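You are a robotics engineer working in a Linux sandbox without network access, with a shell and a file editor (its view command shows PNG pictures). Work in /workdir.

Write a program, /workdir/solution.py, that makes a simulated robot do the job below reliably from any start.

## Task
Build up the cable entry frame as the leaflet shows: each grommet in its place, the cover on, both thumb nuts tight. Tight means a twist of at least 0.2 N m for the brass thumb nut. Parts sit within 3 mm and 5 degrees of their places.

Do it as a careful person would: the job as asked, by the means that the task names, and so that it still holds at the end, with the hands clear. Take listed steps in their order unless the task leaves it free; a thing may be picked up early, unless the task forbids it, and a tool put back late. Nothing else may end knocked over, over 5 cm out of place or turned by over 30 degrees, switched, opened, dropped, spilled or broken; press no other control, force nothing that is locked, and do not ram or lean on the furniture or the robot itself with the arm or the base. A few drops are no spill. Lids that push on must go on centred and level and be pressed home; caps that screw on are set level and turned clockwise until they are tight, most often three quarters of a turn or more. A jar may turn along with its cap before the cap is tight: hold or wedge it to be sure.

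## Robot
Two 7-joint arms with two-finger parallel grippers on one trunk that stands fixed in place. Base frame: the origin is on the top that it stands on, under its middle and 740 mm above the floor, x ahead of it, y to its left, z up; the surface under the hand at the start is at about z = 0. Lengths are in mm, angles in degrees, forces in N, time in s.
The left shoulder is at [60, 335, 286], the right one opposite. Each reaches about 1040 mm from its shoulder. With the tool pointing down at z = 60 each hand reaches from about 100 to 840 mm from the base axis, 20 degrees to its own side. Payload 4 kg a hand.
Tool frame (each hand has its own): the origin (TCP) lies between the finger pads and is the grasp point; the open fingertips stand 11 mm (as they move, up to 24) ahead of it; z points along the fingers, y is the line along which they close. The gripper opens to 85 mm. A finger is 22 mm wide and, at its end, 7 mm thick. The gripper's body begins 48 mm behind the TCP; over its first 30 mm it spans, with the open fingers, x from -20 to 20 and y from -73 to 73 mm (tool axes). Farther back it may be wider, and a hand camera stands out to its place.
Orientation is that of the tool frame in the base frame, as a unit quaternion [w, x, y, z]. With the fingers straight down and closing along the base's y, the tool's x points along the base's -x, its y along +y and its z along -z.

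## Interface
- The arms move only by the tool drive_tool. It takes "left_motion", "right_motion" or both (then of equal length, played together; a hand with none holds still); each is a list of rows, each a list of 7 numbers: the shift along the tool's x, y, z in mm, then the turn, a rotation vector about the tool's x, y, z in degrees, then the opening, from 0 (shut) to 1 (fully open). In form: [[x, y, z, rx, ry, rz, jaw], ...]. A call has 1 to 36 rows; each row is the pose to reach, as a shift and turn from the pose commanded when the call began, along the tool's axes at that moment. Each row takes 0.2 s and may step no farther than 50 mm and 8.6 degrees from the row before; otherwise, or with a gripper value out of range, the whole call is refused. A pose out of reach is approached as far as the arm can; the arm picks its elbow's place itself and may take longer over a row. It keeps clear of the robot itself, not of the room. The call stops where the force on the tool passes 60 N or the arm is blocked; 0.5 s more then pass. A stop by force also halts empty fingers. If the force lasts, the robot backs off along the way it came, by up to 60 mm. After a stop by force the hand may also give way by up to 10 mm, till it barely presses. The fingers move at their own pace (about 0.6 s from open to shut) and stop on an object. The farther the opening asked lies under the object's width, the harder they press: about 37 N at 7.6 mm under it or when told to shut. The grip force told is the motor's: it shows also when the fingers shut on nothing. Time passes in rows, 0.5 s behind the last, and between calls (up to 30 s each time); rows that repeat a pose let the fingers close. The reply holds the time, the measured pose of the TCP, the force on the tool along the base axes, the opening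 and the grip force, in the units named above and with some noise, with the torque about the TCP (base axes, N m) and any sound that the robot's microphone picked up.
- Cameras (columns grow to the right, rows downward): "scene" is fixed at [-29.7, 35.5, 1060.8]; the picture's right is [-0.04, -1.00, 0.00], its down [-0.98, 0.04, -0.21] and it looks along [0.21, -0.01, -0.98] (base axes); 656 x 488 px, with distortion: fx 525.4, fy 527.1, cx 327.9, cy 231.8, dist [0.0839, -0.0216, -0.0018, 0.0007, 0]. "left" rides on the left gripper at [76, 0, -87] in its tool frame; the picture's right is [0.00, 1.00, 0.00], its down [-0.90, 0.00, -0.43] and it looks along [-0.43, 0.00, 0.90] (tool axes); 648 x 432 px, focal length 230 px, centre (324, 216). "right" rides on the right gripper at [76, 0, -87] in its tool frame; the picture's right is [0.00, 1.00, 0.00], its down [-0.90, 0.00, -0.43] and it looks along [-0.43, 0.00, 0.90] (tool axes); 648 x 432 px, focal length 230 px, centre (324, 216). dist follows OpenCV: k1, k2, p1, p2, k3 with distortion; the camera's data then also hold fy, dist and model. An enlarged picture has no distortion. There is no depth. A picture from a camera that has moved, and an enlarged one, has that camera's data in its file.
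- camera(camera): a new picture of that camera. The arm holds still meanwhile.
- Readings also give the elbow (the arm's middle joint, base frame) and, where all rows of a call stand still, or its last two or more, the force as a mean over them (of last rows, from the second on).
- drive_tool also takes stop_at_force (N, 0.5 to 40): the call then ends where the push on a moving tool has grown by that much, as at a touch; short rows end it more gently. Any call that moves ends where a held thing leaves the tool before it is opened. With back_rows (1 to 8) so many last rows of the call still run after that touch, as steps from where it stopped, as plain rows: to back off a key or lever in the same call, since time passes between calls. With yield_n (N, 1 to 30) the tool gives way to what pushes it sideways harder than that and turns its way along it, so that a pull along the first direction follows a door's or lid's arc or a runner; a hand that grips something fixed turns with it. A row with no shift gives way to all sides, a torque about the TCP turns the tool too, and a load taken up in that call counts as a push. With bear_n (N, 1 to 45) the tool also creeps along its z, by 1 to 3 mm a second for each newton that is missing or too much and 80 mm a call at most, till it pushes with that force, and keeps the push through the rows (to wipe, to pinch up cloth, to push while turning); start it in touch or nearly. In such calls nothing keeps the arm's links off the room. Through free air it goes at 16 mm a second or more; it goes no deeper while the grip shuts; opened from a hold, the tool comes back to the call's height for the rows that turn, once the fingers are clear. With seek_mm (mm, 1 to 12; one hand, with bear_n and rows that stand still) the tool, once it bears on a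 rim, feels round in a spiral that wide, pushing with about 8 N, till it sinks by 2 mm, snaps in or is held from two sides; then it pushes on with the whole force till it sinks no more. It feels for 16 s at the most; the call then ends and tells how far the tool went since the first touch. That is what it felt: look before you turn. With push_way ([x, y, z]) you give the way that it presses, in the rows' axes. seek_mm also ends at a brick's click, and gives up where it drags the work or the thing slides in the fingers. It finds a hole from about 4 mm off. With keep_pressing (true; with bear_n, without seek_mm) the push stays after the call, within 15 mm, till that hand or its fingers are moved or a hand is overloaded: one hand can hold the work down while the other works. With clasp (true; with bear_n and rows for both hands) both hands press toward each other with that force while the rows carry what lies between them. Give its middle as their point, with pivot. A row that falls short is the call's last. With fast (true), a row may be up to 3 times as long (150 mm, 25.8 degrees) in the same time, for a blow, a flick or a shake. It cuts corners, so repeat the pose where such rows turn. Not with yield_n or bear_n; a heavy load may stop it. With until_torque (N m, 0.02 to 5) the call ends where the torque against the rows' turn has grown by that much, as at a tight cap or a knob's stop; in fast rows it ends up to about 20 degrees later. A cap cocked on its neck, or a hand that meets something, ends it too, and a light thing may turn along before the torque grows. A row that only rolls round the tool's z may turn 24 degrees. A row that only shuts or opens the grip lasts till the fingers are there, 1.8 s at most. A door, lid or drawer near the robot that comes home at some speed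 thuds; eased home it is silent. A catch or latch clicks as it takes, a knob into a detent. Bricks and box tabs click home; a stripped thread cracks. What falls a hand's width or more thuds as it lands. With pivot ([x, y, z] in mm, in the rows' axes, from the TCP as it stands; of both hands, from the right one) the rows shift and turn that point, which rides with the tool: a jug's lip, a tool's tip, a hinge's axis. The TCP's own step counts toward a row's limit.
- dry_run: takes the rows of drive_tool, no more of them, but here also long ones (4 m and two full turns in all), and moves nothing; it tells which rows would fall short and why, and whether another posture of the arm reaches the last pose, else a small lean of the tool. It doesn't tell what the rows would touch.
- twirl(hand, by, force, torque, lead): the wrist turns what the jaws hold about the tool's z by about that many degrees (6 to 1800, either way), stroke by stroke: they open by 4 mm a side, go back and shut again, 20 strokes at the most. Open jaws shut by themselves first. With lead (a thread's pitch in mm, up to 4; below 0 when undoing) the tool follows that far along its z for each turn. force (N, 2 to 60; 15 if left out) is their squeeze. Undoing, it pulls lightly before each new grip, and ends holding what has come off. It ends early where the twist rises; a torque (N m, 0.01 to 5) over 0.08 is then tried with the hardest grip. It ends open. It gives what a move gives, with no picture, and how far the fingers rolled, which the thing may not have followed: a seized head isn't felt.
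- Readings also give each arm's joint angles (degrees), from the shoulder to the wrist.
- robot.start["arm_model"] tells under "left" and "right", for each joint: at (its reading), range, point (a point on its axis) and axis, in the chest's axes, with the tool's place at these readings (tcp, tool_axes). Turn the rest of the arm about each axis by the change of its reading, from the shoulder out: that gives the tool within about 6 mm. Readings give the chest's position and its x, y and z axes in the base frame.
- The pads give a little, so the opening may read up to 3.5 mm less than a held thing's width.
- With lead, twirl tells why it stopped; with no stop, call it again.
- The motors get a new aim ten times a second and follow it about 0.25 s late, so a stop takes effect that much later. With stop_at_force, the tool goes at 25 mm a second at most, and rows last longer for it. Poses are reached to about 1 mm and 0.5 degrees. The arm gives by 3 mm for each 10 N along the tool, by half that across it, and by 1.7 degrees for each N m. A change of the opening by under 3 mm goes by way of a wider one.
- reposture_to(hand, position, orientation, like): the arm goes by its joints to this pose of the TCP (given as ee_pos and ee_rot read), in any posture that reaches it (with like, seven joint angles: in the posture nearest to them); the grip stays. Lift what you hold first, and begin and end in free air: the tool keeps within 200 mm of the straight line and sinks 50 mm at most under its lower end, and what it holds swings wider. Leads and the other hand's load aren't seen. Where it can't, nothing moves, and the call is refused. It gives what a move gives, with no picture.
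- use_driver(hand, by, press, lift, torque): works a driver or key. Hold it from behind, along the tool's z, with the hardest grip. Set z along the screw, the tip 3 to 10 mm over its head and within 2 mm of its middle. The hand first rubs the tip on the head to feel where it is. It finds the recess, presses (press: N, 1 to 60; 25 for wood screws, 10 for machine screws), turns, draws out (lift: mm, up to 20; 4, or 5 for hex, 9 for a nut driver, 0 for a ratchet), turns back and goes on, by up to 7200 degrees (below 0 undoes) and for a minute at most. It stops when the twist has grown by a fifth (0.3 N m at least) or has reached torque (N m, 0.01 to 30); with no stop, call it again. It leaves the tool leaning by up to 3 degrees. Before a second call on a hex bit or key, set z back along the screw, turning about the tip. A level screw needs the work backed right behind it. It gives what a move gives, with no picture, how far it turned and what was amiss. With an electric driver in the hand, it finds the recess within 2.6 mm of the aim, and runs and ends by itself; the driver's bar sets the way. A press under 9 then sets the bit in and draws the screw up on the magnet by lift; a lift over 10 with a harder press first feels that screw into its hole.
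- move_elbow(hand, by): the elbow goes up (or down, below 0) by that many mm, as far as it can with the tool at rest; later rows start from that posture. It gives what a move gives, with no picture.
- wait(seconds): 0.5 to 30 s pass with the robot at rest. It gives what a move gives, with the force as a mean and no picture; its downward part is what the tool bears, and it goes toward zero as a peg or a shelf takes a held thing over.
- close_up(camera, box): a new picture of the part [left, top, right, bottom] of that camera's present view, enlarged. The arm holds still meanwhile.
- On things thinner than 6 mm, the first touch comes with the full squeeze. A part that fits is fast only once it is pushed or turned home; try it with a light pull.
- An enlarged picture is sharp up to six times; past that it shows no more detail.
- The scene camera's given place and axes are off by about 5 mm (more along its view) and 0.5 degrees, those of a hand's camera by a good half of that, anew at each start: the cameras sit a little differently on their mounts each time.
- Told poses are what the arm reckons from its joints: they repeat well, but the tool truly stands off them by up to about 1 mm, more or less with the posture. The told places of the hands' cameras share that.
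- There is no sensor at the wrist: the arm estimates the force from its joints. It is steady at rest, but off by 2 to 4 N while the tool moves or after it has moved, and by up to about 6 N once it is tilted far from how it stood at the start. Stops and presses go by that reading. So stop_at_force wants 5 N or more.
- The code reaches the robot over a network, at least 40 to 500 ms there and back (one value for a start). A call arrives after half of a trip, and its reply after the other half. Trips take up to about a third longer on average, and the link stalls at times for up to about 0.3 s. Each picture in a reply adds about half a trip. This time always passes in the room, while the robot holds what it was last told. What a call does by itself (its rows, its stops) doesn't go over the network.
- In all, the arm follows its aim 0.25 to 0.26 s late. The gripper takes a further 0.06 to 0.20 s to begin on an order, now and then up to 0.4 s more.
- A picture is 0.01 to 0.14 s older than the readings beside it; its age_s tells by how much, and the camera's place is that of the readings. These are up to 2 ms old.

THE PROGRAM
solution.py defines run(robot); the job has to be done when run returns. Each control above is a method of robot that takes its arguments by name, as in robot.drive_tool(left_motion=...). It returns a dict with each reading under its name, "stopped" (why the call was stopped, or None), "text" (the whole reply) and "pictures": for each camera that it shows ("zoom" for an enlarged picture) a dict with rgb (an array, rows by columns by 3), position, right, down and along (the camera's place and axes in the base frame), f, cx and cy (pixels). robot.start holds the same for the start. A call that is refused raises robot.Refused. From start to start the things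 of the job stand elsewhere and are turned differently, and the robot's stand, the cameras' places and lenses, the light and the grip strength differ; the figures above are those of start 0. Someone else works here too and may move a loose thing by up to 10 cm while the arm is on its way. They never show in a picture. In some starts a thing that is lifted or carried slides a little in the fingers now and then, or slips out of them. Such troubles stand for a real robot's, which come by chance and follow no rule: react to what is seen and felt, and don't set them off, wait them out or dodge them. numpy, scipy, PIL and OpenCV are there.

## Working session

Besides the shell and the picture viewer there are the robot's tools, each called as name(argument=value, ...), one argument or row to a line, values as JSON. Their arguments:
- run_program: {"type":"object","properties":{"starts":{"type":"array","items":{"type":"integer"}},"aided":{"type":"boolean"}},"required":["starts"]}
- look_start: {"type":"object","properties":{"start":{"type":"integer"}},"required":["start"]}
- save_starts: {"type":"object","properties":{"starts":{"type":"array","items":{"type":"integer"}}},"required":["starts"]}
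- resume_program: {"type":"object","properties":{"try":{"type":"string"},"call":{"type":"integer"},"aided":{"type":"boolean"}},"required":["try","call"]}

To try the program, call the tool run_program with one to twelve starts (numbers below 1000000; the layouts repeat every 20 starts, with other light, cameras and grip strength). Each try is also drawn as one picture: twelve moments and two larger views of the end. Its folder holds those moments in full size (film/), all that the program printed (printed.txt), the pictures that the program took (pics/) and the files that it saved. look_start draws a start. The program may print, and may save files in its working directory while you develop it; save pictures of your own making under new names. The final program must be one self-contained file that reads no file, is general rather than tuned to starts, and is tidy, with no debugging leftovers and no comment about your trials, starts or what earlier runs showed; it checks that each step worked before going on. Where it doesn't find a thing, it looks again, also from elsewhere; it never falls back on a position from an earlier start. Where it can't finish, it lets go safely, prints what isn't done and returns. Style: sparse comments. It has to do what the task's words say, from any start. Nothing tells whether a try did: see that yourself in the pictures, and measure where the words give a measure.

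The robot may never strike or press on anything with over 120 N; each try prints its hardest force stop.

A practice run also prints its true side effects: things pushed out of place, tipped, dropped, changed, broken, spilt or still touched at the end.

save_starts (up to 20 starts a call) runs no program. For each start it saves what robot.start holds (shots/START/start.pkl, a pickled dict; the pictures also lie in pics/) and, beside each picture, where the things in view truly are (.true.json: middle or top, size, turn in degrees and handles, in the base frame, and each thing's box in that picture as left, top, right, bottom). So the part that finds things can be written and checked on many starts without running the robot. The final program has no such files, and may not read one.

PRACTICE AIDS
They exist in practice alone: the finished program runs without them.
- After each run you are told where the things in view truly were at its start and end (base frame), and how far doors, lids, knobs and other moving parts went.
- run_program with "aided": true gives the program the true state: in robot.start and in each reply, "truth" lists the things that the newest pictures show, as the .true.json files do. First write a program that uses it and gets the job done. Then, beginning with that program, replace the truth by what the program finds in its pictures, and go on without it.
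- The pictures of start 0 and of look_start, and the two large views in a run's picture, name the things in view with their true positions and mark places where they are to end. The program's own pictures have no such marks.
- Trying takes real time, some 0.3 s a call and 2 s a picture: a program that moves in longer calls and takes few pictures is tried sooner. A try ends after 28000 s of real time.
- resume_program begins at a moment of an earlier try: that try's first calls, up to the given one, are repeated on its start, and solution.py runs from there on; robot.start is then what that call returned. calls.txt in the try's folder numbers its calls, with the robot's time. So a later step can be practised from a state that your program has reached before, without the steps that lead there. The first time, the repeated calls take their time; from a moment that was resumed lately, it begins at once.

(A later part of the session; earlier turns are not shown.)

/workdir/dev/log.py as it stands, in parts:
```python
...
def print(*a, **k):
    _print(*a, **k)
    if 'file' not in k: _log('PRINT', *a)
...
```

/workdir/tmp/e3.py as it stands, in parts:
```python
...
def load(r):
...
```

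```bash
cd /workdir && W=230 tmp/L 019_start62 330 480 a | grep -v -e ' look [0-9]' -e in_hand -e measure_load | head -60; tail -25 runs/019_start62/calls.txt | cut -c1-200
```

```text
 330.1 61 = follow right 2 [[121.2 217.7 63.6] h-79.7 [ 0.6 29.8]] err[ 0.5 -0.3 0.1] F[-1.4, 0.6, 1.4] Tz-0.19 o39.6 g0.2 q[66, 40, -17, 114, 16, -1, 8] 
 332.3 61 = follow right 2 [[120.6 218. 28.4] h-79.7 [ 0.6 29.8]] err[-0.1 0. -0.1] F[1.0, -0.5, 0.3] Tz0.12 o39.6 g0.0 q[68, 45, -14, 115, 16, -7, 8] 
 334.2 61 = follow right 2 [[120.8 217.9 28.7] h-79.7 [ 0.7 30. ]] err[ 0.1 -0.1 0.2] F[-0.6, -0.3, 1.0] Tz0.01 o25.2 g42.1 q[68, 45, -14, 115, 16, -7, 8] 
 335.6 61 = follow right 4 [[121.3 217.8 74.1] h-79.7 [ 0.7 30. ]] err[ 0.6 -0.2 0.5] F[-0.7, -1.0, 0.3] Tz-0.25 o25.2 g42.2 q[65, 39, -18, 114, 16, 0, 8] 
 335.6 61 > put_down ()
 338.5 61 = follow right 9 [[226. 138.5 52.7] h-99.8 [ 0.2 30.6]] err[-0.3 -0.6 -0.3] F[-1.0, -0.7, 0.8] Tz-0.17 o25.2 g42.4 q[60, 38, -8, 126, 11, -14, 4] 
 340.5 61 = follow right 2 [[226. 140.1 28.5] h-99.6 [ 0.5 30.9]] err[-0.3 1. 3.5] F[-0.7, -1.7, 6.3] Tz-0.08 o25.2 g42.2 q[61, 42, -6, 127, 10, -18, 5] 
 340.5 61 > release ()
 342.1 61 = follow right 2 [[225.6 140.1 28.5] h-99.6 [ 0.5 30.9]] err[-0.4 0. 0. ] F[-1.2, 0.0, -1.9] Tz-0.06 o34.4 g0.0 q[61, 42, -6, 127, 10, -18, 5] 
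 343.4 61 = follow right 3 [[225.1 132. 67.7] h-99.7 [ 0. 30.6]] err[ 0.7 -0.5 -3.7] F[-1.2, -0.5, -1.2] Tz-0.18 o34.4 g0.0 q[58, 35, -10, 127, 11, -12, 4] 
 343.4 61 = plan (0.94, <grasp right [[227.6 149. 31.2] h170.5 [-0.4 0.3]] w20 j34 direct=True>)
 343.4 61 = choose (<green [227.8 149.1 12. ] yaw-9.5 z[0.01, 0.01, 1.0] s1.00>, <green [-52. 0. 66.5] yaw0.0 z[0.0, 0.0, 1.0] s1.00>)
 343.4 61 = plan (0.94, <grasp right [[227.6 149. 31.2] h170.5 [-0.4 0.3]] w20 j34 direct=True>)
 346.8 61 = follow right 14 [[224.7 131.8 442. ] h-99.7 [-0. 30.7]] err[-0.4 -0.2 0.5] F[-0.7, -0.3, 1.0] Tz-0.19 o34.4 g0.1 q[31, 5, -38, 86, -4, 60, 13] 
 353.8 61 UNWIND right [ 58.1 35.1 -9.9 127.1 11.3 -11.7 4. ] -> [ 43.3 18.5 -1.7 59.3 0.8 102.1 135.1] True [[375.2 -21.4 441.9] h-0.2 [ 0. -0.2]]
 362.3 61 = follow right 36 [[227.2 148.6 76. ] h170.5 [-0.4 0.2]] err[-0.4 -0.4 -0.2] F[0.2, -1.5, -0.2] Tz0.03 o34.4 g0.2 q[85, 42, 24, 93, -21, 48, -63] 
 362.3 62 recognise (0.93, < [227.8 149.2 11.7] yaw170.4 z[0.0, -0.0, 1.0] s1.00>)
 362.3 62 = look_again <green [227.8 149.2 11.7] yaw170.4 z[0.0, -0.0, 1.0] s1.00>
 362.3 62 = plan (0.14, <grasp right [[227.9 149.1 30.8] h170.4 [-0.2 -0. ]] w20 j34 direct=True>)
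 362.3 62 > take (<grasp right [[227.9 149.1 30.8] h170.4 [-0.2 -0. ]] w20 j34 direct=True>, <green [227.8 149.2 11.7] yaw170.4 z[0.0, -0.0, 1.0] s1.00>)
 364.1 62 = follow right 2 [[227.1 149.5 66. ] h170.5 [-0.1 -0.1]] err[-0.8 0.4 0.2] F[0.1, 0.0, 1.5] Tz-0.01 o34.4 g0.1 q[85, 44, 23, 93, -22, 48, -62] 
 366.3 62 = follow right 2 [[227.8 149.2 31.2] h170.5 [-0.1 -0.1]] err[-0.1 0.1 0.4] F[-0.9, -1.1, 2.7] Tz0.09 o34.4 g0.2 q[84, 47, 21, 94, -23, 43, -61] 
 367.7 62 = follow right 2 [[227.8 149.2 31.3] h170.5 [-0.1 -0.1]] err[-0. 0.1 0.3] F[-1.1, -0.7, 1.9] Tz0.09 o20.0 g32.5 q[84, 47, 21, 94, -23, 43, -61] 
 369.1 62 = follow right 4 [[227.6 148.6 76.4] h170.5 [-0.1 -0.1]] err[-0.2 -0.6 0.3] F[-2.1, 0.3, 2.7] Tz-0.09 o20.0 g31.7 q[85, 43, 23, 93, -21, 49, -63] 
 369.1 62 > insert (<green [-52. 0. 66.5] yaw0.0 z[0.0, 0.0, 1.0] s1.00>)
 373.9 62 = follow right 20 [[309.6 142.1 134.9] h-90.2 [0.2 0. ]] err[-0.5 0.4 0.2] F[-1.5, 1.1, 0.9] Tz0.0 o20.0 g32.4 q[63, 39, 1, 83, 0, 58, 28] 
 375.4 62 = follow right 2 [[310.4 141.7 121.5] h-90.2 [0.2 0. ]] err[ 0.4 -0.5 -0.2] F[-2.2, -0.5, 0.7] Tz0.02 o20.0 g32.7 q[63, 40, 1, 84, 0, 56, 28] 
 376.4 62 = follow right 2 [[309.4 141.8 112.3] h-90.2 [ 0.2 -0.1]] err[-0.6 -0.4 -0.4] F[-2.1, -0.4, 1.1] Tz0.01 o20.0 g32.3 q[63, 41, 1, 84, 0, 55, 28] 
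 378.4 62 = follow right 2 [[310.6 142.2 86. ] h-90.2 [-0.2 -0.1]] err[0.6 0. 2.8] F[-2.1, -3.2, 7.2] Tz0.04 o20.0 g33.2 q[62, 44, 0, 85, -1, 52, 28] 
 378.4 62 = insert True
 378.4 62 > release (45.00)
 380.0 62 = follow right 2 [[310.5 142.2 86. ] h-90.2 [-0.2 -0.1]] err[-0.1 0. 0. ] F[-1.1, -0.1, 0.7] Tz-0.02 o28.9 g0.1 q[62, 44, 0, 85, -1, 52, 28] 
 381.2 62 = follow right 3 [[310.1 142.2 128.3] h-90.2 [-0.2 -0.1]] err[-0.5 -0. -2.7] F[-1.4, -1.4, 1.6] Tz0.0 o28.9 g0.0 q[62, 40, 0, 83, 0, 57, 28] 
 381.2 63 = over_seat 0.84 h 0.43 <green [310.1 141.7 66. ] yaw-90.0 z[0.0, 0.0, 1.0] s1.00>
 381.2 63 = plan (43.04, <grasp right [[455.8 75.3 33.4] h-175.2 [ 0.4 30.2]] w23 j37 direct=False>)
 381.2 63 = choose (<blue [467.8 76.2 12.7] yaw-60.2 z[-1.0, -0.0, -0.01] s0.72>, <blue [26. 0. 66.5] yaw0.0 z[0.0, 0.0, 1.0] s1.00>)
 381.2 63 = plan (43.04, <grasp right [[455.8 75.3 33.4] h-175.2 [ 0.4 30.2]] w23 j37 direct=False>)
 386.8 63 = follow right 20 [[455.8 76. 78.4] h-174.7 [ 0.7 30.1]] err[ 0. 0.7 -0. ] F[0.1, -0.3, -1.2] Tz-0.03 o36.6 g0.1 q[84, 47, 39, 104, -10, 19, -45] 
 386.8 64 recognise (0.88, < [466.5 77.4 13.1] yaw34.5 z[-1.0, -0.0, 0.0] s1.00>)
 386.8 64 = look_again <blue [466.5 77.4 13.1] yaw34.5 z[-1.0, -0.0, 0.0] s1.00>
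 386.8 64 = plan (41.56, <grasp right [[455.8 76.3 31.7] h-174.8 [-0.1 30.1]] w23 j37 direct=False>)
 386.8 64 > take (<grasp right [[455.8 76.3 31.7] h-174.8 [-0.1 30.1]] w23 j37 direct=False>, <blue [466.5 77.4 13.1] yaw34.5 z[-1.0, -0.0, 0.0] s1.00>)
 388.7 64 = follow right 2 [[456. 76.5 67. ] h-174.9 [ 0.2 30. ]] err[0.2 0.2 0.3] F[-2.5, -0.9, 1.6] Tz-0.01 o36.6 g0.1 q[83, 48, 38, 104, -11, 17, -45] 
 390.9 64 = follow right 2 [[456.1 76.3 31.5] h-174.7 [-0.3 30.4]] err[ 0.3 -0. -0.2] F[-1.8, 0.1, 0.3] Tz-0.15 o36.6 g0.1 q[81, 51, 36, 105, -12, 11, -45] 
 392.1 64 = follow right 2 [[456. 76.3 31.3] h-174.7 [-0.3 30.4]] err[ 0.1 -0. -0.3] F[-3.2, -0.9, 0.8] Tz-0.1 o22.9 g36.3 q[81, 51, 36, 105, -12, 11, -45] 
 393.5 64 = follow right 4 [[456.3 77.3 76.8] h-174.7 [-0.3 30.4]] err[0.4 1. 0.3] F[-2.4, 0.1, 0.0] Tz-0.11 o22.9 g36.2 q[83, 46, 38, 104, -10, 17, -44] 
 393.5 64 > put_down ()
 396.4 64 = follow right 8 [[408.9 -20.9 55.9] h-174.7 [-0.3 30.4]] err[-0.5 0.2 0.2] F[-1.3, -1.2, 0.7] Tz0.04 o22.9 g36.2 q[82, 41, 36, 126, -10, -1, -42] 
 398.4 64 = follow right 2 [[410.1 -21.3 31.4] h-174.7 [-0.3 30.4]] err[ 0.7 -0.2 3.7] F[-3.1, -2.4, 1.4] Tz0.13 o22.9 g36.1 q[80, 45, 34, 126, -10, -5, -43] FAILED stopped in row 2 (right hand): the force on the tool changed by a
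 398.4 64 > release ()
 399.8 64 = follow right 2 [[410.1 -21.2 31.3] h-174.7 [-0.3 30.4]] err[ 0. 0.1 -0.1] F[-3.0, -1.9, 0.8] Tz0.09 o32.6 g0.1 q[80, 45, 34, 126, -10, -5, -43] 
 401.0 64 = follow right 3 [[402.9 -21.5 74.6] h-174.7 [-0.3 30.4]] err[0.4 0.5 0.3] F[-1.3, -0.8, -1.3] Tz-0.03 o32.6 g0.0 q[85, 39, 40, 126, -10, 2, -42] 
 401.0 64 = plan (17.41, <grasp right [[422. -33.7 26.8] h-84.9 [-0.4 45.1]] w20 j34 direct=False>)
 401.0 64 = choose (<blue [420.7 -20.2 13.3] yaw171.5 z[-1.0, 0.01, 0.0] s1.00>, <blue [26. 0. 66.5] yaw0.0 z[0.0, 0.0, 1.0] s1.00>)
 401.0 65 = plan (17.41, <grasp right [[422. -33.7 26.8] h-84.9 [-0.4 45.1]] w20 j34 direct=False>)
 405.6 65 = follow right 18 [[422.3 -33.5 71.7] h-85.0 [-0.2 45.3]] err[ 0.3 0.2 -0.1] F[-0.9, -1.1, 1.0] Tz-0.12 o34.4 g0.1 q[21, 44, 14, 118, 98, -55, -24] 
 405.6 65 recognise (0.90, < [421.1 -20.1 13.2] yaw66.0 z[-1.0, -0.0, 0.0] s1.00>)
 405.6 65 = look_again <blue [421.1 -20.1 13.2] yaw66.0 z[-1.0, -0.0, 0.0] s1.00>
 405.6 65 = plan (16.62, <grasp right [[422.3 -33.6 26.7] h-84.7 [ 0.1 45.1]] w20 j34 direct=False>)
 405.6 65 > take (<grasp right [[422.3 -33.6 26.7] h-84.7 [ 0.1 45.1]] w20 j34 direct=False>, <blue [421.1 -20.1 13.2] yaw66.0 z[-1.0, -0.0, 0.0] s1.00>)
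351 443.5 s dry_run
352 443.6 s dry_run
353 443.8 s dry_run
354 444.8 s drive_tool
355 444.9 s close_up
356 445.5 s dry_run
357 445.6 s dry_run
358 445.8 s dry_run
359 445.9 s dry_run
360 446.9 s drive_tool
361 447.1 s close_up
362 447.7 s dry_run
363 447.8 s dry_run
364 447.9 s dry_run
365 448.1 s dry_run
366 449.1 s drive_tool
367 449.3 s dry_run
368 453.5 s drive_tool
369 456.9 s drive_tool
370 457.0 s close_up
371 459.6 s drive_tool
372 474.0 s reposture_to
373 474.1 s dry_run
374 477.2 s drive_tool
375 480.2 s drive_tool
```

```bash
cd /workdir && W=230 tmp/L 019_start64 600 870 a | grep -v -e ' look [0-9]' -e in_hand -e measure_load | head -90
```

```text
 601.4 105 = follow left 2 [[279.3 90.4 149.4] h90.3 [-0.3 -0.3]] err[-0.2 0.5 -0.1] F[1.3, -1.1, -0.6] Tz-0.13 o34.0 g0.2 q[15, 21, -42, 121, 20, 45, 20] 
 602.9 105 = follow left 2 [[279.3 90.4 149.3] h90.3 [-0.3 -0.3]] err[-0.1 0.3 -0.2] F[1.1, -1.5, -0.4] Tz-0.17 o10.8 g0.0 q[15, 21, -42, 121, 20, 45, 20] 
 602.9 105 PRINT Looking again: injected slip
 602.9 105 > clear_hand ()
 602.9 105 > release (65.00)
 604.2 105 = follow left 2 [[279.3 90.4 149.3] h90.3 [-0.3 -0.3]] err[-0.1 0.2 -0.1] F[1.1, -1.4, -0.5] Tz-0.17 o20.0 g0.0 q[15, 21, -42, 121, 20, 45, 20] 
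 605.6 105 = follow left 4 [[279.4 89.5 214.5] h90.3 [-0.4 -0.2]] err[ 0.1 -0.7 0.1] F[0.4, -1.4, -0.7] Tz-0.12 o20.0 g0.1 q[9, 14, -46, 114, 12, 57, 28] 
 605.6 105 > survey ()
 608.3 105 = follow left 9 [[300.2 150.4 329.5] h89.6 [0.1 0.1]] err[ 0.2 0.4 -0.5] F[1.0, -0.7, -0.1] Tz-0.13 o85.2 g0.0 q[-5, 0, -41, 102, 0, 78, 54] 
 611.9 105 = follow left 11 [[300.8 449.7 330.2] h90.0 [ 0.2 -0. ]] err[ 0.8 -0.3 0.2] F[0.5, -1.2, -1.3] Tz-0.28 o85.2 g0.1 q[-29, -5, -2, 107, 0, 78, 117] 
 611.9 105 > park (left)
 614.5 105 = follow left 6 [[300.4 519.6 330.1] h90.0 [ 0.2 -0.1]] err[ 0.4 -0.4 0.1] F[1.0, -1.6, 0.2] Tz-0.12 o85.2 g0.0 q[-34, 0, 5, 102, 0, 78, 128] 
 616.6 105 = follow right 6 [[ 298.9 -449.8 329.4] h-90.0 [ 0. -0.2]] err[-1.1 0.2 -0.6] F[-2.1, -0.7, -1.9] Tz-0.05 o85.2 g0.1 q[-40, -5, -12, 107, -1, 78, 118] 
 620.3 106 = follow right 11 [[ 300.3 -149.9 329.7] h-90.0 [ 0. -0.2]] err[ 0.3 0.1 -0.3] F[0.8, -0.1, 0.4] Tz0.2 o85.2 g0.0 q[-18, 1, -54, 102, 1, 78, 53] 
 620.3 134 = survey < [309.9 90.1 0. ] yaw-90.0 z[-0.0, 0.0, 1.0] s1.00>
 620.3 142 = plan (63.50, <grasp left [[277.1 90.5 45.2] h180.0 [ 0. -0.]] w0 j0 direct=False>)
 620.3 142 = choose (<cover [282.1 90.5 14.3] yaw88.1 z[0.0, 0.0, 1.0] s1.00>, <cover [ 0. 0. 85.] yaw0.0 z[0.0, 0.0, 1.0] s1.00>)
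 620.3 150 = plan (63.50, <grasp left [[277.1 90.5 45.2] h180.0 [ 0. -0.]] w0 j0 direct=False>)
 620.3 150 > park (right)
 654.3 150 = follow right 13 [[ 299.8 -520.3 329.7] h-90.0 [ 0. -0.2]] err[-0.2 -0.3 -0.3] F[0.6, -0.3, 0.9] Tz0.16 o85.2 g0.0 q[-40, 0, -2, 102, 0, 78, 129] 
 660.2 150 = follow left 21 [[277. 90.7 90. ] h180.0 [-0.2 0.1]] err[-0.1 0.2 -0.2] F[1.1, -1.6, 0.2] Tz-0.01 o0.0 g30.5 q[-83, -56, -93, 125, -62, 69, 22] 
 660.2 150 = look_again <cover [282.1 90.5 14.3] yaw88.1 z[0.0, 0.0, 1.0] s1.00>
 660.2 158 = plan (63.50, <grasp left [[277.1 90.5 45.2] h180.0 [ 0. -0.]] w0 j0 direct=False>)
 660.2 158 > drag_out (<grasp left [[277.1 90.5 45.2] h180.0 [ 0. -0.]] w0 j0 direct=False>)
 669.5 158 = follow left 2 [[277.5 91. 60.3] h180.0 [-0.2 0.1]] err[0.4 0.5 0.1] F[0.2, -1.4, -0.7] Tz-0.04 o0.0 g30.4 q[-85, -59, -97, 127, -67, 67, 25] 
 671.3 158 = follow left 2 [[277.3 91.1 44.3] h180.0 [ 0.3 -0.2]] err[0.2 0.6 3.1] F[1.1, -0.5, 0.3] Tz-0.12 o0.0 g29.5 q[-87, -60, -99, 128, -70, 66, 28] FAILED stopped in row 2 (left hand): the force on the tool changed by as mu
 674.1 158 = follow left 11 [[245.9 90.4 37. ] h179.9 [ 0.5 -0.1]] err[-1.4 -0.7 -7.3] F[-2.8, -0.7, 9.8] Tz-0.12 o0.0 g32.3 q[-82, -60, -99, 132, -73, 64, 28] FAILED 
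 675.2 158 = follow left 2 [[247.1 90.6 78.7] h180.0 [ 0.5 -0.1]] err[ 1.2 0.2 -3.3] F[0.2, -0.8, 0.1] Tz-0.14 o0.0 g30.0 q[-79, -56, -93, 130, -64, 67, 22] 
 675.2 158 > clear_hand ()
 675.2 158 > release (65.00)
 676.5 158 = follow left 2 [[247.2 90.7 78.6] h180.0 [ 0.5 -0.2]] err[ 0.1 0.1 -0.1] F[0.2, -0.7, 0.2] Tz-0.15 o10.0 g0.1 q[-79, -56, -93, 130, -64, 67, 22] 
 678.0 158 = follow left 4 [[247.9 90.5 143.6] h180.0 [ 0.5 -0.1]] err[ 0.7 -0.3 -0.1] F[0.6, 0.1, 0.2] Tz-0.07 o10.0 g0.0 q[-74, -46, -88, 125, -51, 68, 12] 
 678.0 158 > survey ()
 683.1 158 = follow left 21 [[299.9 149.8 330.2] h90.1 [ 0.2 -0.1]] err[-0.1 -0.2 0.2] F[-0.2, -1.6, -0.4] Tz-0.04 o85.2 g0.0 q[-64, -6, -92, 102, -6, 78, 63] 
 687.3 158 = follow left 11 [[300.4 449.6 330.3] h90.1 [ 0.2 -0.1]] err[ 0.4 -0.4 0.3] F[0.3, -2.4, -0.5] Tz-0.11 o85.2 g0.0 q[-51, -5, -22, 106, -2, 78, 119] 
 687.3 158 > park (left)
 689.9 158 = follow left 6 [[300.4 520. 330.3] h90.0 [-0.3 -0.2]] err[0.4 0. 0.3] F[0.5, -0.4, -0.1] Tz-0.19 o85.2 g0.0 q[-54, 0, -16, 102, 0, 77, 129] 
 692.0 158 = follow right 6 [[ 299.5 -450.8 329.4] h-90.0 [ 0. -0.2]] err[-0.5 -0.8 -0.6] F[0.3, -1.1, 0.3] Tz0.09 o85.2 g0.1 q[-35, -5, -7, 107, -1, 78, 118] 
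 695.7 158 = follow right 11 [[ 299.6 -149.6 330.1] h-90.0 [ 0. -0.2]] err[-0.4 0.4 0.1] F[0.2, -0.9, -0.6] Tz0.07 o85.2 g0.0 q[-10, 0, -46, 102, 0, 78, 54] 
 695.7 183 = survey < [309.9 90.1 0. ] yaw-90.0 z[-0.0, 0.0, 1.0] s1.00>
 695.7 185 = plan (63.00, <grasp left [[265.2 90.3 44.8] h180.0 [ 0. -0.]] w0 j0 direct=False>)
 695.7 185 = choose (<cover [265.2 90.3 9.7] yaw89.7 z[-0.01, 1.0, -0.06] s1.00>, <cover [ 0. 0. 85.] yaw0.0 z[0.0, 0.0, 1.0] s1.00>)
 695.7 188 = plan (63.00, <grasp left [[265.2 90.3 44.8] h180.0 [ 0. -0.]] w0 j0 direct=False>)
 695.7 188 > park (right)
 729.2 188 = follow right 13 [[ 300. -520.2 329.5] h-90.0 [ 0. -0.2]] err[ 0. -0.2 -0.5] F[1.3, 0.4, 1.2] Tz-0.01 o85.2 g0.0 q[-38, 0, 1, 103, 0, 78, 129] 
 735.1 188 = follow left 21 [[265. 90.2 89.7] h179.9 [-0.1 -0. ]] err[-0.2 -0.1 -0.1] F[0.4, -1.0, -0.4] Tz-0.05 o0.0 g30.5 q[-81, -56, -92, 127, -62, 69, 22] 
 735.1 189 recognise (0.97, < [278.6 98.6 6.4] yaw89.8 z[0.01, -0.0, 1.0] s1.00>)
 735.1 189 = look_again <cover [278.6 98.6 6.4] yaw89.8 z[0.01, -0.0, 1.0] s1.00>
 735.1 191 = plan (65.50, <grasp left [[278.6 98.6 37.5] h180.0 [ 0. -0.]] w0 j0 direct=False>)
 740.9 191 = follow left 7 [[278.2 98.7 82.9] h179.9 [-0.1 -0. ]] err[-0.4 0.1 0.4] F[-0.1, -1.2, 0.4] Tz-0.19 o0.0 g29.9 q[-84, -56, -94, 127, -63, 68, 25] 
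 740.9 191 = look_again <cover [278.6 98.6 6.4] yaw89.8 z[0.01, -0.0, 1.0] s1.00>
 740.9 193 = plan (65.50, <grasp left [[278.6 98.6 37.5] h180.0 [ 0. -0.]] w0 j0 direct=False>)
 740.9 193 > drag_out (<grasp left [[278.6 98.6 37.5] h180.0 [ 0. -0.]] w0 j0 direct=False>)
 744.4 193 = follow left 2 [[278.3 98.4 52.9] h179.9 [-0.1 -0. ]] err[-0.3 -0.2 0.4] F[0.8, -1.9, -0.4] Tz-0.15 o0.0 g30.4 q[-87, -59, -98, 128, -68, 66, 28] 
 745.8 193 = follow left 2 [[279.4 98.4 43.1] h179.9 [-0.1 -0. ]] err[ 0.8 -0.2 9.6] F[1.0, -1.6, 0.4] Tz-0.22 o0.0 g29.9 q[-88, -60, -99, 128, -70, 65, 29] FAILED stopped in row 1 (left hand): the force on the tool changed by as 
 750.5 193 = follow left 20 [[224.2 98. 43.2] h-180.0 [ 0. -0.]] err[-0.2 -0.4 0.1] F[0.9, -0.8, 8.7] Tz-0.25 o0.0 g31.8 q[-78, -59, -98, 135, -71, 64, 26] 
 752.3 193 = follow left 3 [[223.6 98.8 85.4] h179.9 [ 0. -0.]] err[-0.6 0.8 -2.8] F[-0.8, -0.2, -1.4] Tz-0.15 o0.0 g30.3 q[-76, -47, -98, 133, -59, 58, 16] 
 752.3 193 > clear_hand ()
 752.3 193 > release (65.00)
 753.6 193 = follow left 2 [[223.5 98.6 85.5] h-179.5 [-0. -0.]] err[-0.1 -0.2 0.1] F[-1.0, 0.6, -0.7] Tz-0.16 o10.0 g0.0 q[-75, -48, -98, 132, -59, 58, 16] 
 755.0 193 = follow left 4 [[223.6 98.4 150.7] h-179.5 [0.1 0.1]] err[ 0. -0.3 0.3] F[0.8, -1.1, -0.5] Tz-0.24 o10.0 g0.1 q[-68, -42, -86, 127, -47, 65, 6] 
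 755.0 193 > survey ()
 759.9 193 = follow left 20 [[300.4 149.5 329.8] h89.9 [0.2 0.1]] err[ 0.4 -0.5 -0.2] F[0.6, -2.4, 0.1] Tz-0.14 o85.2 g0.0 q[-64, -6, -91, 102, -6, 78, 64] 
 764.0 193 = follow left 11 [[300.5 450.4 329.1] h89.9 [0.2 0.1]] err[ 0.5 0.4 -0.9] F[1.4, -1.2, 0.7] Tz-0.15 o85.2 g0.0 q[-51, -5, -22, 107, -2, 78, 120] 
 764.0 193 > park (left)
 766.6 193 = follow left 6 [[300.2 520.1 329.4] h89.8 [-0.3 -0. ]] err[ 0.2 0.1 -0.6] F[-0.3, -2.1, -1.2] Tz-0.14 o85.2 g0.1 q[-54, 0, -16, 102, 0, 77, 129] 
 768.7 193 = follow right 6 [[ 299. -449.6 329.9] h-90.0 [ 0. -0.2]] err[-1. 0.4 -0.1] F[-0.5, -0.3, -0.6] Tz0.05 o85.2 g0.0 q[-32, -5, -5, 107, 0, 78, 117] 
 772.3 193 = follow right 11 [[ 299.8 -150.1 329.8] h-90.0 [ 0. -0.2]] err[-0.2 -0.1 -0.2] F[-0.6, -0.4, -0.7] Tz-0.02 o85.2 g0.1 q[-7, 0, -43, 102, 0, 78, 54] 
 772.3 223 = survey < [309.9 90.1 0. ] yaw-90.0 z[-0.0, 0.0, 1.0] s1.00>
 772.3 224 = plan (12.02, <grasp right [[211.8 89. 28.7] h-89.4 [-1.5 1. ]] w13 j27 direct=False>)
 772.3 224 = choose (<cover [211.3 89.3 9.4] yaw90.5 z[0.02, 1.0, -0.03] s1.00>, <cover [ 0. 0. 85.] yaw0.0 z[0.0, 0.0, 1.0] s1.00>)
 772.3 224 = plan (12.02, <grasp right [[211.8 89. 28.7] h-89.4 [-1.5 1. ]] w13 j27 direct=False>)
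 807.1 224 = follow right 15 [[211.6 89.8 73.7] h-89.5 [-1.6 1.1]] err[-0.2 0.8 0. ] F[-0.1, -0.6, -0.2] Tz0.19 o27.2 g0.0 q[43, 43, -40, 104, 35, 45, -10] 
 807.1 225 recognise (0.90, < [209.2 88.6 11.7] yaw90.6 z[0.02, 1.0, -0.01] s1.00>)
 807.1 225 = look_again <cover [209.2 88.6 11.7] yaw90.6 z[0.02, 1.0, -0.01] s1.00>
 807.1 226 = plan (12.40, <grasp right [[209.4 88.2 31. ] h-89.4 [-0.4 1.2]] w13 j27 direct=False>)
 807.1 226 > take (<grasp right [[209.4 88.2 31. ] h-89.4 [-0.4 1.2]] w13 j27 direct=False>, <cover [209.2 88.6 11.7] yaw90.6 z[0.02, 1.0, -0.01] s1.00>)
 810.1 226 = follow right 2 [[209.7 87.6 66. ] h-89.5 [-0.4 1.1]] err[ 0.3 -0.6 -0. ] F[0.3, 1.6, -0.4] Tz0.07 o27.2 g0.0 q[45, 43, -38, 106, 36, 43, -12] 
 812.4 226 = follow right 2 [[209.6 87.7 30.9] h-89.5 [-0.4 1.1]] err[ 0.2 -0.5 -0.1] F[-0.9, 0.4, 0.9] Tz0.16 o27.2 g0.0 q[47, 46, -34, 107, 39, 39, -14] 
 813.6 226 = follow right 2 [[209.7 87.8 30.9] h-89.5 [-0.4 1.1]] err[ 0.2 -0.2 -0.1] F[-1.3, 0.5, 1.3] Tz0.15 o13.2 g29.8 q[47, 46, -34, 107, 39, 38, -14] 
 815.1 226 = follow right 4 [[209.8 88.3 75.9] h-89.5 [-0.4 1.1]] err[ 0.2 0.4 -0.1] F[1.2, 0.3, -2.1] Tz0.02 o12.8 g29.8 q[45, 42, -38, 105, 35, 45, -11] 
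 815.1 226 > put_down ()
 820.9 226 = follow right 20 [[158.1 89.6 58.2] h-9.9 [-47.6 0.7]] err[-0.1 0.1 0.2] F[-0.4, -1.4, -0.4] Tz-0.21 o12.8 g30.8 q[62, 78, -49, 52, 35, 113, 69] 
 823.0 226 = follow right 2 [[158.5 89.3 29.7] h-9.9 [-47.6 0.7]] err[ 0.3 -0.2 -0.3] F[0.8, -1.9, 0.4] Tz-0.35 o12.8 g29.7 q[62, 80, -48, 51, 36, 110, 69] 
 823.0 226 > release ()
 824.2 226 = follow right 2 [[158.5 89.3 29.9] h-9.9 [-47.6 0.7]] err[ 0.2 -0.1 0. ] F[0.7, -2.3, 1.1] Tz-0.4 o22.0 g0.0 q[62, 80, -48, 51, 36, 110, 69] 
 825.6 226 = follow right 3 [[160.4 100. 70.6] h-9.9 [-47.5 0.7]] err[-0.1 -0.3 0.6] F[0.0, -0.8, -0.7] Tz-0.38 o22.0 g0.1 q[63, 78, -48, 48, 35, 115, 70] 
 825.6 226 > clear_hand ()
 825.6 226 > release (65.00)
 827.0 226 = follow right 2 [[160.2 100. 70.4] h-9.9 [-47.6 0.6]] err[-0.2 -0.2 0.2] F[0.1, -1.4, -0.7] Tz-0.46 o30.8 g0.0 q[63, 78, -48, 48, 35, 115, 70] 
```

```bash
cd /workdir && W=260 tmp/L 019_start64 827 845 a | grep -v -e ' look [0-9]' -e in_hand -e measure_load | head -24; echo; W=260 tmp/L 019_start62 405.7 480 a | grep -v -e ' look [0-9]' -e in_hand -e measure_load | head -42
```

```text
 827.0 226 = follow right 2 [[160.2 100. 70.4] h-9.9 [-47.6 0.6]] err[-0.2 -0.2 0.2] F[0.1, -1.4, -0.7] Tz-0.46 o30.8 g0.0 q[63, 78, -48, 48, 35, 115, 70] 
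 829.5 226 = follow right 4 [[162.6 111.5 129.5] h-9.9 [-47.6 0.6]] err[ 0.2 0.5 -0.9] F[0.6, -1.6, -0.1] Tz-0.45 o30.8 g0.0 q[74, 68, -12, 43, 9, 117, 87] 
 829.5 226 > survey ()
829.5 UNREACHED right row 1, 2, 3, 4, 5, 6, 7, 8 (row 1: joint 6 at its end (1 is at the shoulder); short by 29.0 mm and 1.0 degree
829.5 UNREACHED right row 1, 2, 3, 4, 5, 6, 7, 8 (row 1: joint 6 at its end (1 is at the shoulder); short by 29.0 mm and 1.0 degree
 829.5 226 > park (right)
829.5 UNREACHED right row 1, 2, 3, 4, 5, 6, 7 (row 1: joint 6 at its end (1 is at the shoulder); short by 29.0 mm and 1.0 degrees; 
829.5 UNREACHED right row 1, 2, 3, 4, 5, 6 (row 1: joint 6 at its end (1 is at the shoulder); short by 29.0 mm and 1.0 degrees; ano
 829.5 227 PRINT Looking again: the right hand finds no way to its rest
 829.5 227 > clear_hand ()
 829.5 227 > release (65.00)
 834.0 227 = follow right 2 [[162.5 110.9 129.5] h-9.9 [-47.6 0.6]] err[ 0. -0.3 -0.5] F[0.3, -1.4, 0.1] Tz-0.41 o40.0 g0.1 q[74, 68, -12, 44, 9, 117, 87] 
 835.3 227 = follow right 4 [[162.9 113.7 132.5] h-9.9 [-47.6 0.6]] err[ -1.6 -8.3 -57.4] F[0.3, -0.7, -1.3] Tz-0.33 o40.0 g0.1 q[79, 67, 5, 43, -2, 118, 95] FAILED 
 835.3 227 PRINT Looking again: the right hand stopped: it fell short of its goal
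 835.3 227 > clear_hand ()
 835.3 227 > release (65.00)
 836.6 227 = follow right 2 [[163. 113.6 132.4] h-9.9 [-47.6 0.6]] err[ 0.1 -0.1 -0.1] F[0.8, -1.0, -1.4] Tz-0.41 o48.8 g0.0 q[79, 67, 5, 43, -2, 118, 95] 
 837.5 227 = follow right 4 [[163.6 114.7 133.5] h-9.9 [-47.1 1. ]] err[ -1.4 -9.9 -59.1] F[1.1, -1.1, -1.2] Tz-0.28 o48.8 g0.1 q[79, 67, 5, 43, -2, 118, 95] FAILED 
 837.5 227 PRINT Looking again: the right hand stopped: it fell short of its goal
 837.5 227 > clear_hand ()
 837.5 227 > release (65.00)
 839.1 227 = follow right 2 [[163.6 114.7 133.4] h-9.9 [-47.1 1. ]] err[ 0. 0. -0.1] F[1.0, -1.2, -1.4] Tz-0.22 o58.0 g0.0 q[79, 67, 5, 43, -2, 118, 95] 
 840.1 227 = follow right 4 [[164.1 116.1 135.6] h-10.0 [-46.9 0.5]] err[ -1.6 -9.4 -58.1] F[0.5, -1.2, -0.7] Tz-0.26 o58.0 g0.0 q[79, 67, 5, 42, -2, 118, 95] FAILED 
 840.1 227 PRINT Looking again: the right hand stopped: it fell short of its goal

 407.5 65 = follow right 2 [[421.7 -33.6 61.4] h-85.0 [-0.2 45.3]] err[-0.6 -0. -0.3] F[-1.2, -0.2, -0.3] Tz-0.22 o34.4 g0.1 q[21, 46, 13, 118, 96, -55, -22] 
 409.7 65 = follow right 2 [[422.4 -34. 26.3] h-84.9 [-0.1 44.9]] err[ 0.1 -0.4 -0.4] F[0.8, 0.3, 3.1] Tz0.04 o34.4 g0.1 q[20, 51, 12, 118, 92, -54, -16] 
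 411.1 65 = follow right 2 [[422.4 -34. 26.5] h-84.4 [ 0.3 44.8]] err[ 0.1 -0.2 -0. ] F[1.1, 0.7, -0.1] Tz0.09 o20.0 g32.5 q[20, 51, 12, 118, 92, -54, -16] 
 412.5 65 = follow right 4 [[422.5 -33.9 71.8] h-84.4 [ 0.3 44.8]] err[ 0.1 -0. 0.3] F[-0.4, -0.4, 1.5] Tz-0.14 o20.0 g32.3 q[22, 44, 14, 118, 98, -55, -24] 
 412.5 65 > put_down ()
412.5 UNREACHED right row 19, 20, 21, 22, 23, 24, 25, 26, 27, 28, 29 (row 19: the arm would meet the robot's body; short by 4.0 mm 
412.5 UNREACHED right row 11, 12, 13, 14, 15, 16 (row 11: the arm would meet the robot's body; short by 6.0 mm and 2.0 degrees; ano
 417.1 66 = follow right 14 [[421.9 -34.2 442. ] h-84.4 [ 0.4 44.8]] err[-0.5 -0.3 0.5] F[0.2, 0.7, 0.6] Tz-0.03 o20.0 g32.7 q[27, 11, 20, 87, 131, -84, -86] 
 417.1 66 PRINT Looking again: it found no way there; nothing moved
 417.1 66 > clear_hand ()
 417.1 66 > put_down ()
417.1 UNREACHED right row 10, 11, 12, 13, 14, 15, 16 (row 10: the arm would meet the robot's body; short by 23.0 mm and 11.0 degree
417.1 UNREACHED right row 11, 12, 13, 14, 15, 16, 17 (row 11: the arm would meet the robot's body; short by 25.0 mm and 12.0 degree
 419.3 67 = follow right 2 [[421.9 -34.2 441.6] h-84.4 [ 0.3 44.8]] err[-0.3 -0.2 0.1] F[0.1, 1.4, -0.1] Tz0.01 o20.0 g32.1 q[27, 11, 20, 87, 131, -84, -86] 
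 419.3 67 PRINT Looking again: it found no way there; nothing moved
 419.3 67 > clear_hand ()
 419.3 67 > put_down ()
419.3 UNREACHED right row 10, 11, 12, 13, 14, 15, 16, 17 (row 10: the arm would meet the robot's body; short by 9.0 mm and 5.0 degr
419.3 UNREACHED right row 11, 12, 13, 14, 15, 16, 17, 18 (row 11: the arm would meet the robot's body; short by 10.0 mm and 5.0 deg
 421.4 67 = follow right 2 [[421.9 -34.2 441.6] h-84.4 [ 0.3 44.8]] err[-0.2 -0.1 0.1] F[0.0, 0.4, 0.2] Tz-0.02 o20.0 g32.4 q[27, 11, 20, 87, 131, -84, -86] 
 421.4 67 PRINT Looking again: it found no way there; nothing moved
 421.4 67 > clear_hand ()
 421.4 67 > put_down ()
421.4 UNREACHED right row 10, 11, 12, 13, 14, 15, 16 (row 10: the arm would meet the robot's body; short by 23.0 mm and 11.0 degree
421.4 UNREACHED right row 11, 12, 13, 14, 15, 16, 17 (row 11: the arm would meet the robot's body; short by 25.0 mm and 12.0 degree
 423.6 68 = follow right 2 [[421.9 -34.2 441.6] h-84.4 [ 0.3 44.8]] err[-0.1 -0.1 0.1] F[-0.6, -0.7, -0.5] Tz-0.1 o20.0 g32.3 q[27, 11, 20, 87, 131, -84, -86] 
 423.6 68 PRINT Looking again: it found no way there; nothing moved
 423.6 68 > clear_hand ()
 423.6 68 > put_down ()
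423.6 UNREACHED right row 10, 11, 12, 13, 14, 15, 16, 17 (row 10: the arm would meet the robot's body; short by 9.0 mm and 5.0 degr
423.6 UNREACHED right row 11, 12, 13, 14, 15, 16, 17, 18 (row 11: the arm would meet the robot's body; short by 10.0 mm and 5.0 deg
 425.7 68 = follow right 2 [[421.9 -34.2 441.6] h-84.4 [ 0.3 44.8]] err[-0.1 -0. 0.1] F[-1.3, 0.2, -0.8] Tz-0.14 o20.0 g32.9 q[27, 11, 20, 87, 131, -84, -86] 
 425.7 68 PRINT Looking again: it found no way there; nothing moved
 425.7 68 > clear_hand ()
 425.7 68 > put_down ()
425.7 UNREACHED right row 10, 11, 12, 13, 14, 15, 16, 17 (row 10: the arm would meet the robot's body; short by 8.0 mm and 4.0 degr
425.7 UNREACHED right row 11, 12, 13, 14, 15, 16, 17, 18 (row 11: the arm would meet the robot's body; short by 10.0 mm and 5.0 deg
 427.8 69 = follow right 2 [[421.9 -34.2 441.6] h-84.4 [ 0.3 44.8]] err[-0. -0. 0.1] F[-2.4, 0.1, -0.5] Tz-0.29 o20.0 g32.7 q[27, 11, 20, 87, 131, -84, -86] 
 427.8 69 PRINT Looking again: it found no way there; nothing moved
 427.8 69 > clear_hand ()
 427.8 69 > put_down ()
427.8 UNREACHED right row 10, 11, 12, 13, 14, 15, 16, 17 (row 10: the arm would meet the robot's body; short by 8.0 mm and 4.0 degr
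```

```bash
cd /workdir && python - <<'E'
import pickle, numpy as np
np.set_printoptions(precision=2, suppress=True)
s=pickle.load(open('shots/0/start.pkl','rb'))
m=s['arm_model']['left']
for k,v in m.items(): print(k, np.array(v).tolist())
E
cat tmp/p2.py; W=260 tmp/L 019_start62 446 481 a | grep -v -e ' look [0-9]' -e in_hand -e measure_load | tail -12
```

```text
at [2.63, 18.85, -32.52, 87.28, 10.27, 76.82, 143.95]
range [[-175.0, 175.0], [-126.0, 126.0], [-175.0, 175.0], [2.0, 145.0], [-175.0, 175.0], [-117.0, 117.0], [-175.0, 175.0]]
point [[60.0, 330.0, -128.3], [60.2, 335.4, 0.0], [128.4, 338.6, 199.1], [192.8, 330.3, 399.3], [353.4, 205.5, 353.1], [436.6, 144.6, 329.1], [436.6, 144.3, 161.6]]
axis [[0.0, 0.0, -1.0], [0.0459, 0.9989, 0.0], [0.3227, -0.0148, 0.9464], [0.5469, 0.819, -0.1736], [0.787, -0.5737, -0.2271], [0.5891, 0.8081, 0.0], [0.0007, -0.0005, -1.0]]
slides [False, False, False, False, False, False, False]
tcp [436.7, 144.3, 19.6]
tool_axes [[-1.0, 0.0007, -0.0007], [0.0007, 1.0, -0.0005], [0.0007, -0.0005, -1.0]]
exec(open('tmp/p1.py').read().split("\nif __name__")[0])
def settle(shape,T):
    k=np.abs(T[2,:3]).argmax() if shape is not NUT else None
    if shape is COVER: k=2 if tilt_of(T)<57 else 1
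    if k is None: return T
    R=raised(Thing(shape,T),np.eye(3)[k]*np.sign(T[2,k])); R[:3,3]=T[0,3],T[1,3],resting(shape,R); return R
for seed in range(int(sys.argv[1]),int(sys.argv[2])):
    rng=np.random.default_rng(seed); i=seed%20
    job=world(i); sc=job.scene; sc.bench=bare_bench(sviews(i)); job.active=job.arms[0]
    for a in job.arms: a.aim=a.tool=hand_pose((300,a.side*450,330),a.side*90)
    shape=[GROMMET,GROMMET,NUT,COVER][rng.integers(4)]
    n={GROMMET:rng.integers(10),COVER:10,NUT:11}[shape]
    for k in range(n+1):
        seat=job.open_seats()[0]; c=[p for p in sc.loose if p.kind==seat.kind]; part=c[rng.integers(len(c))]; sc.loose.remove(part)
        if k<n: sc.fitted.append(seat)
    while True:
        turn=RESTS[shape][rng.integers(len(RESTS[shape]))][0]; near=rng.random()<.6
        xy=sc.frame.place[:2]+rng.uniform(-1,1,2)*((45,120) if near else (160,330))
        T=at(*xy,0,rng.uniform(0,360) if shape is not COVER or not near else 90+rng.normal()*3)@turn; T[2,3]=floor_under(T[:3,3],sc.things())+resting(shape,turn)
        part=part.to(T)
        if T[2,3]<22 and min(t.gap(part) for t in sc.things())>-.3 and xy[0]>100: break
    sc.loose.append(part); out=[f'{seed} {part.kind} rel{(part.place-sc.frame.place).round()} up{part.pose[2,:3].round()}']; t0=time.process_time()
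    if len(sys.argv)>3: print(out)
    for it in range(6):
        c,g=job.plan(part,seat)
        if g is None: out.append('NOGRASP!!'); break
        arm=g.arm; job.active=arm; arm.aim=arm.tool=at(z=45)@g.tool; arm.opening=g.width
        if g.direct: out.append('ok %.0f'%c); break
        sc.loose.remove(part)
        if g.pull is not None:
            T=pose(g.pull)@part.pose; T[2,3]=resting(shape,T); out.append(f'drag{g.pull.round()} tilt{tilt_of(g.tool):.0f}')
        else:
            if len(sys.argv)>3: print(c,g.width,tilt_of(g.tool),len(sc.rights(part,g.tool)),flush=True)
            load=part.to(inv(g.tool)@part.pose); tool=next(sc.set_downs(arm,load,seat),None)
            if tool is None: out.append('NOSPOT!!'); break
            T=tool@load.pose; out.append(f'w{g.width:.0f} c{c:.0f} t{tilt_of(g.tool):.0f}>{tilt_of(tool):.0f} drop{part.to(T).corners[:,2].min():.0f}'); T=settle(shape,T); arm.aim=arm.tool=at(z=45)@tool
        part=part.to(T); sc.loose.append(part)
    else: out.append('LOOP!!')
    print('; '.join(out),'| %.0fs'%(time.process_time()-t0),flush=True)
 446.9 73 > clear_hand ()
 446.9 73 > put_down ()
446.9 UNREACHED right row 10, 11, 12, 13, 14, 15, 16 (row 10: the arm would meet the robot's body; short by 23.0 mm and 11.0 degree
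446.9 UNREACHED right row 11, 12, 13, 14, 15, 16, 17 (row 11: the arm would meet the robot's body; short by 25.0 mm and 12.0 degree
 449.1 74 = follow right 2 [[421.9 -34.2 441.6] h-84.4 [ 0.3 44.8]] err[-0. -0. 0.1] F[-2.7, -1.3, 0.5] Tz-0.39 o20.0 g32.4 q[27, 11, 20, 87, 131, -84, -86] 
 449.1 74 PRINT The hands are not clear: it found no way there; nothing moved
 449.1 74 PRINT Not done, still to be fitted: blue grommet, cover, nut, nut
 456.9 74 = follow right 29 [[266. 90.2 199.1] h-0.0 [ 0. -0.]] err[ 0.2 0.4 -0.3] F[-0.5, -0.7, -0.1] Tz-0.02 o85.1 g0.0 q[82, 29, 28, 92, 165, -63, -50] 
 456.9 74 > park (right)
 459.6 74 = follow right 10 [[265.9 90.2 441.9] h-0.0 [ 0. -0.]] err[0. 0.3 0.4] F[-0.7, -0.4, 1.3] Tz-0.02 o85.1 g0.0 q[80, 24, 31, 54, 168, -105, -55] 
 474.0 74 UNWIND right [ 82.5 28.6 28.2 92.3 165.3 -62.8 -50.4] -> [ 43.5 18.7 -1. 59.2 0.3 102.2 135.7] True [[375.6 -21. 441.1] h0.2 [-0. -0.]]
 480.2 74 = follow right 24 [[ 299.6 -520. 330.4] h-90.0 [-0.2 -0. ]] err[-0.4 0. 0.4] F[-1.3, -1.0, 1.0] Tz0.02 o85.1 g0.1 q[1, -2, 39, 103, 1, 78, 128] 
```

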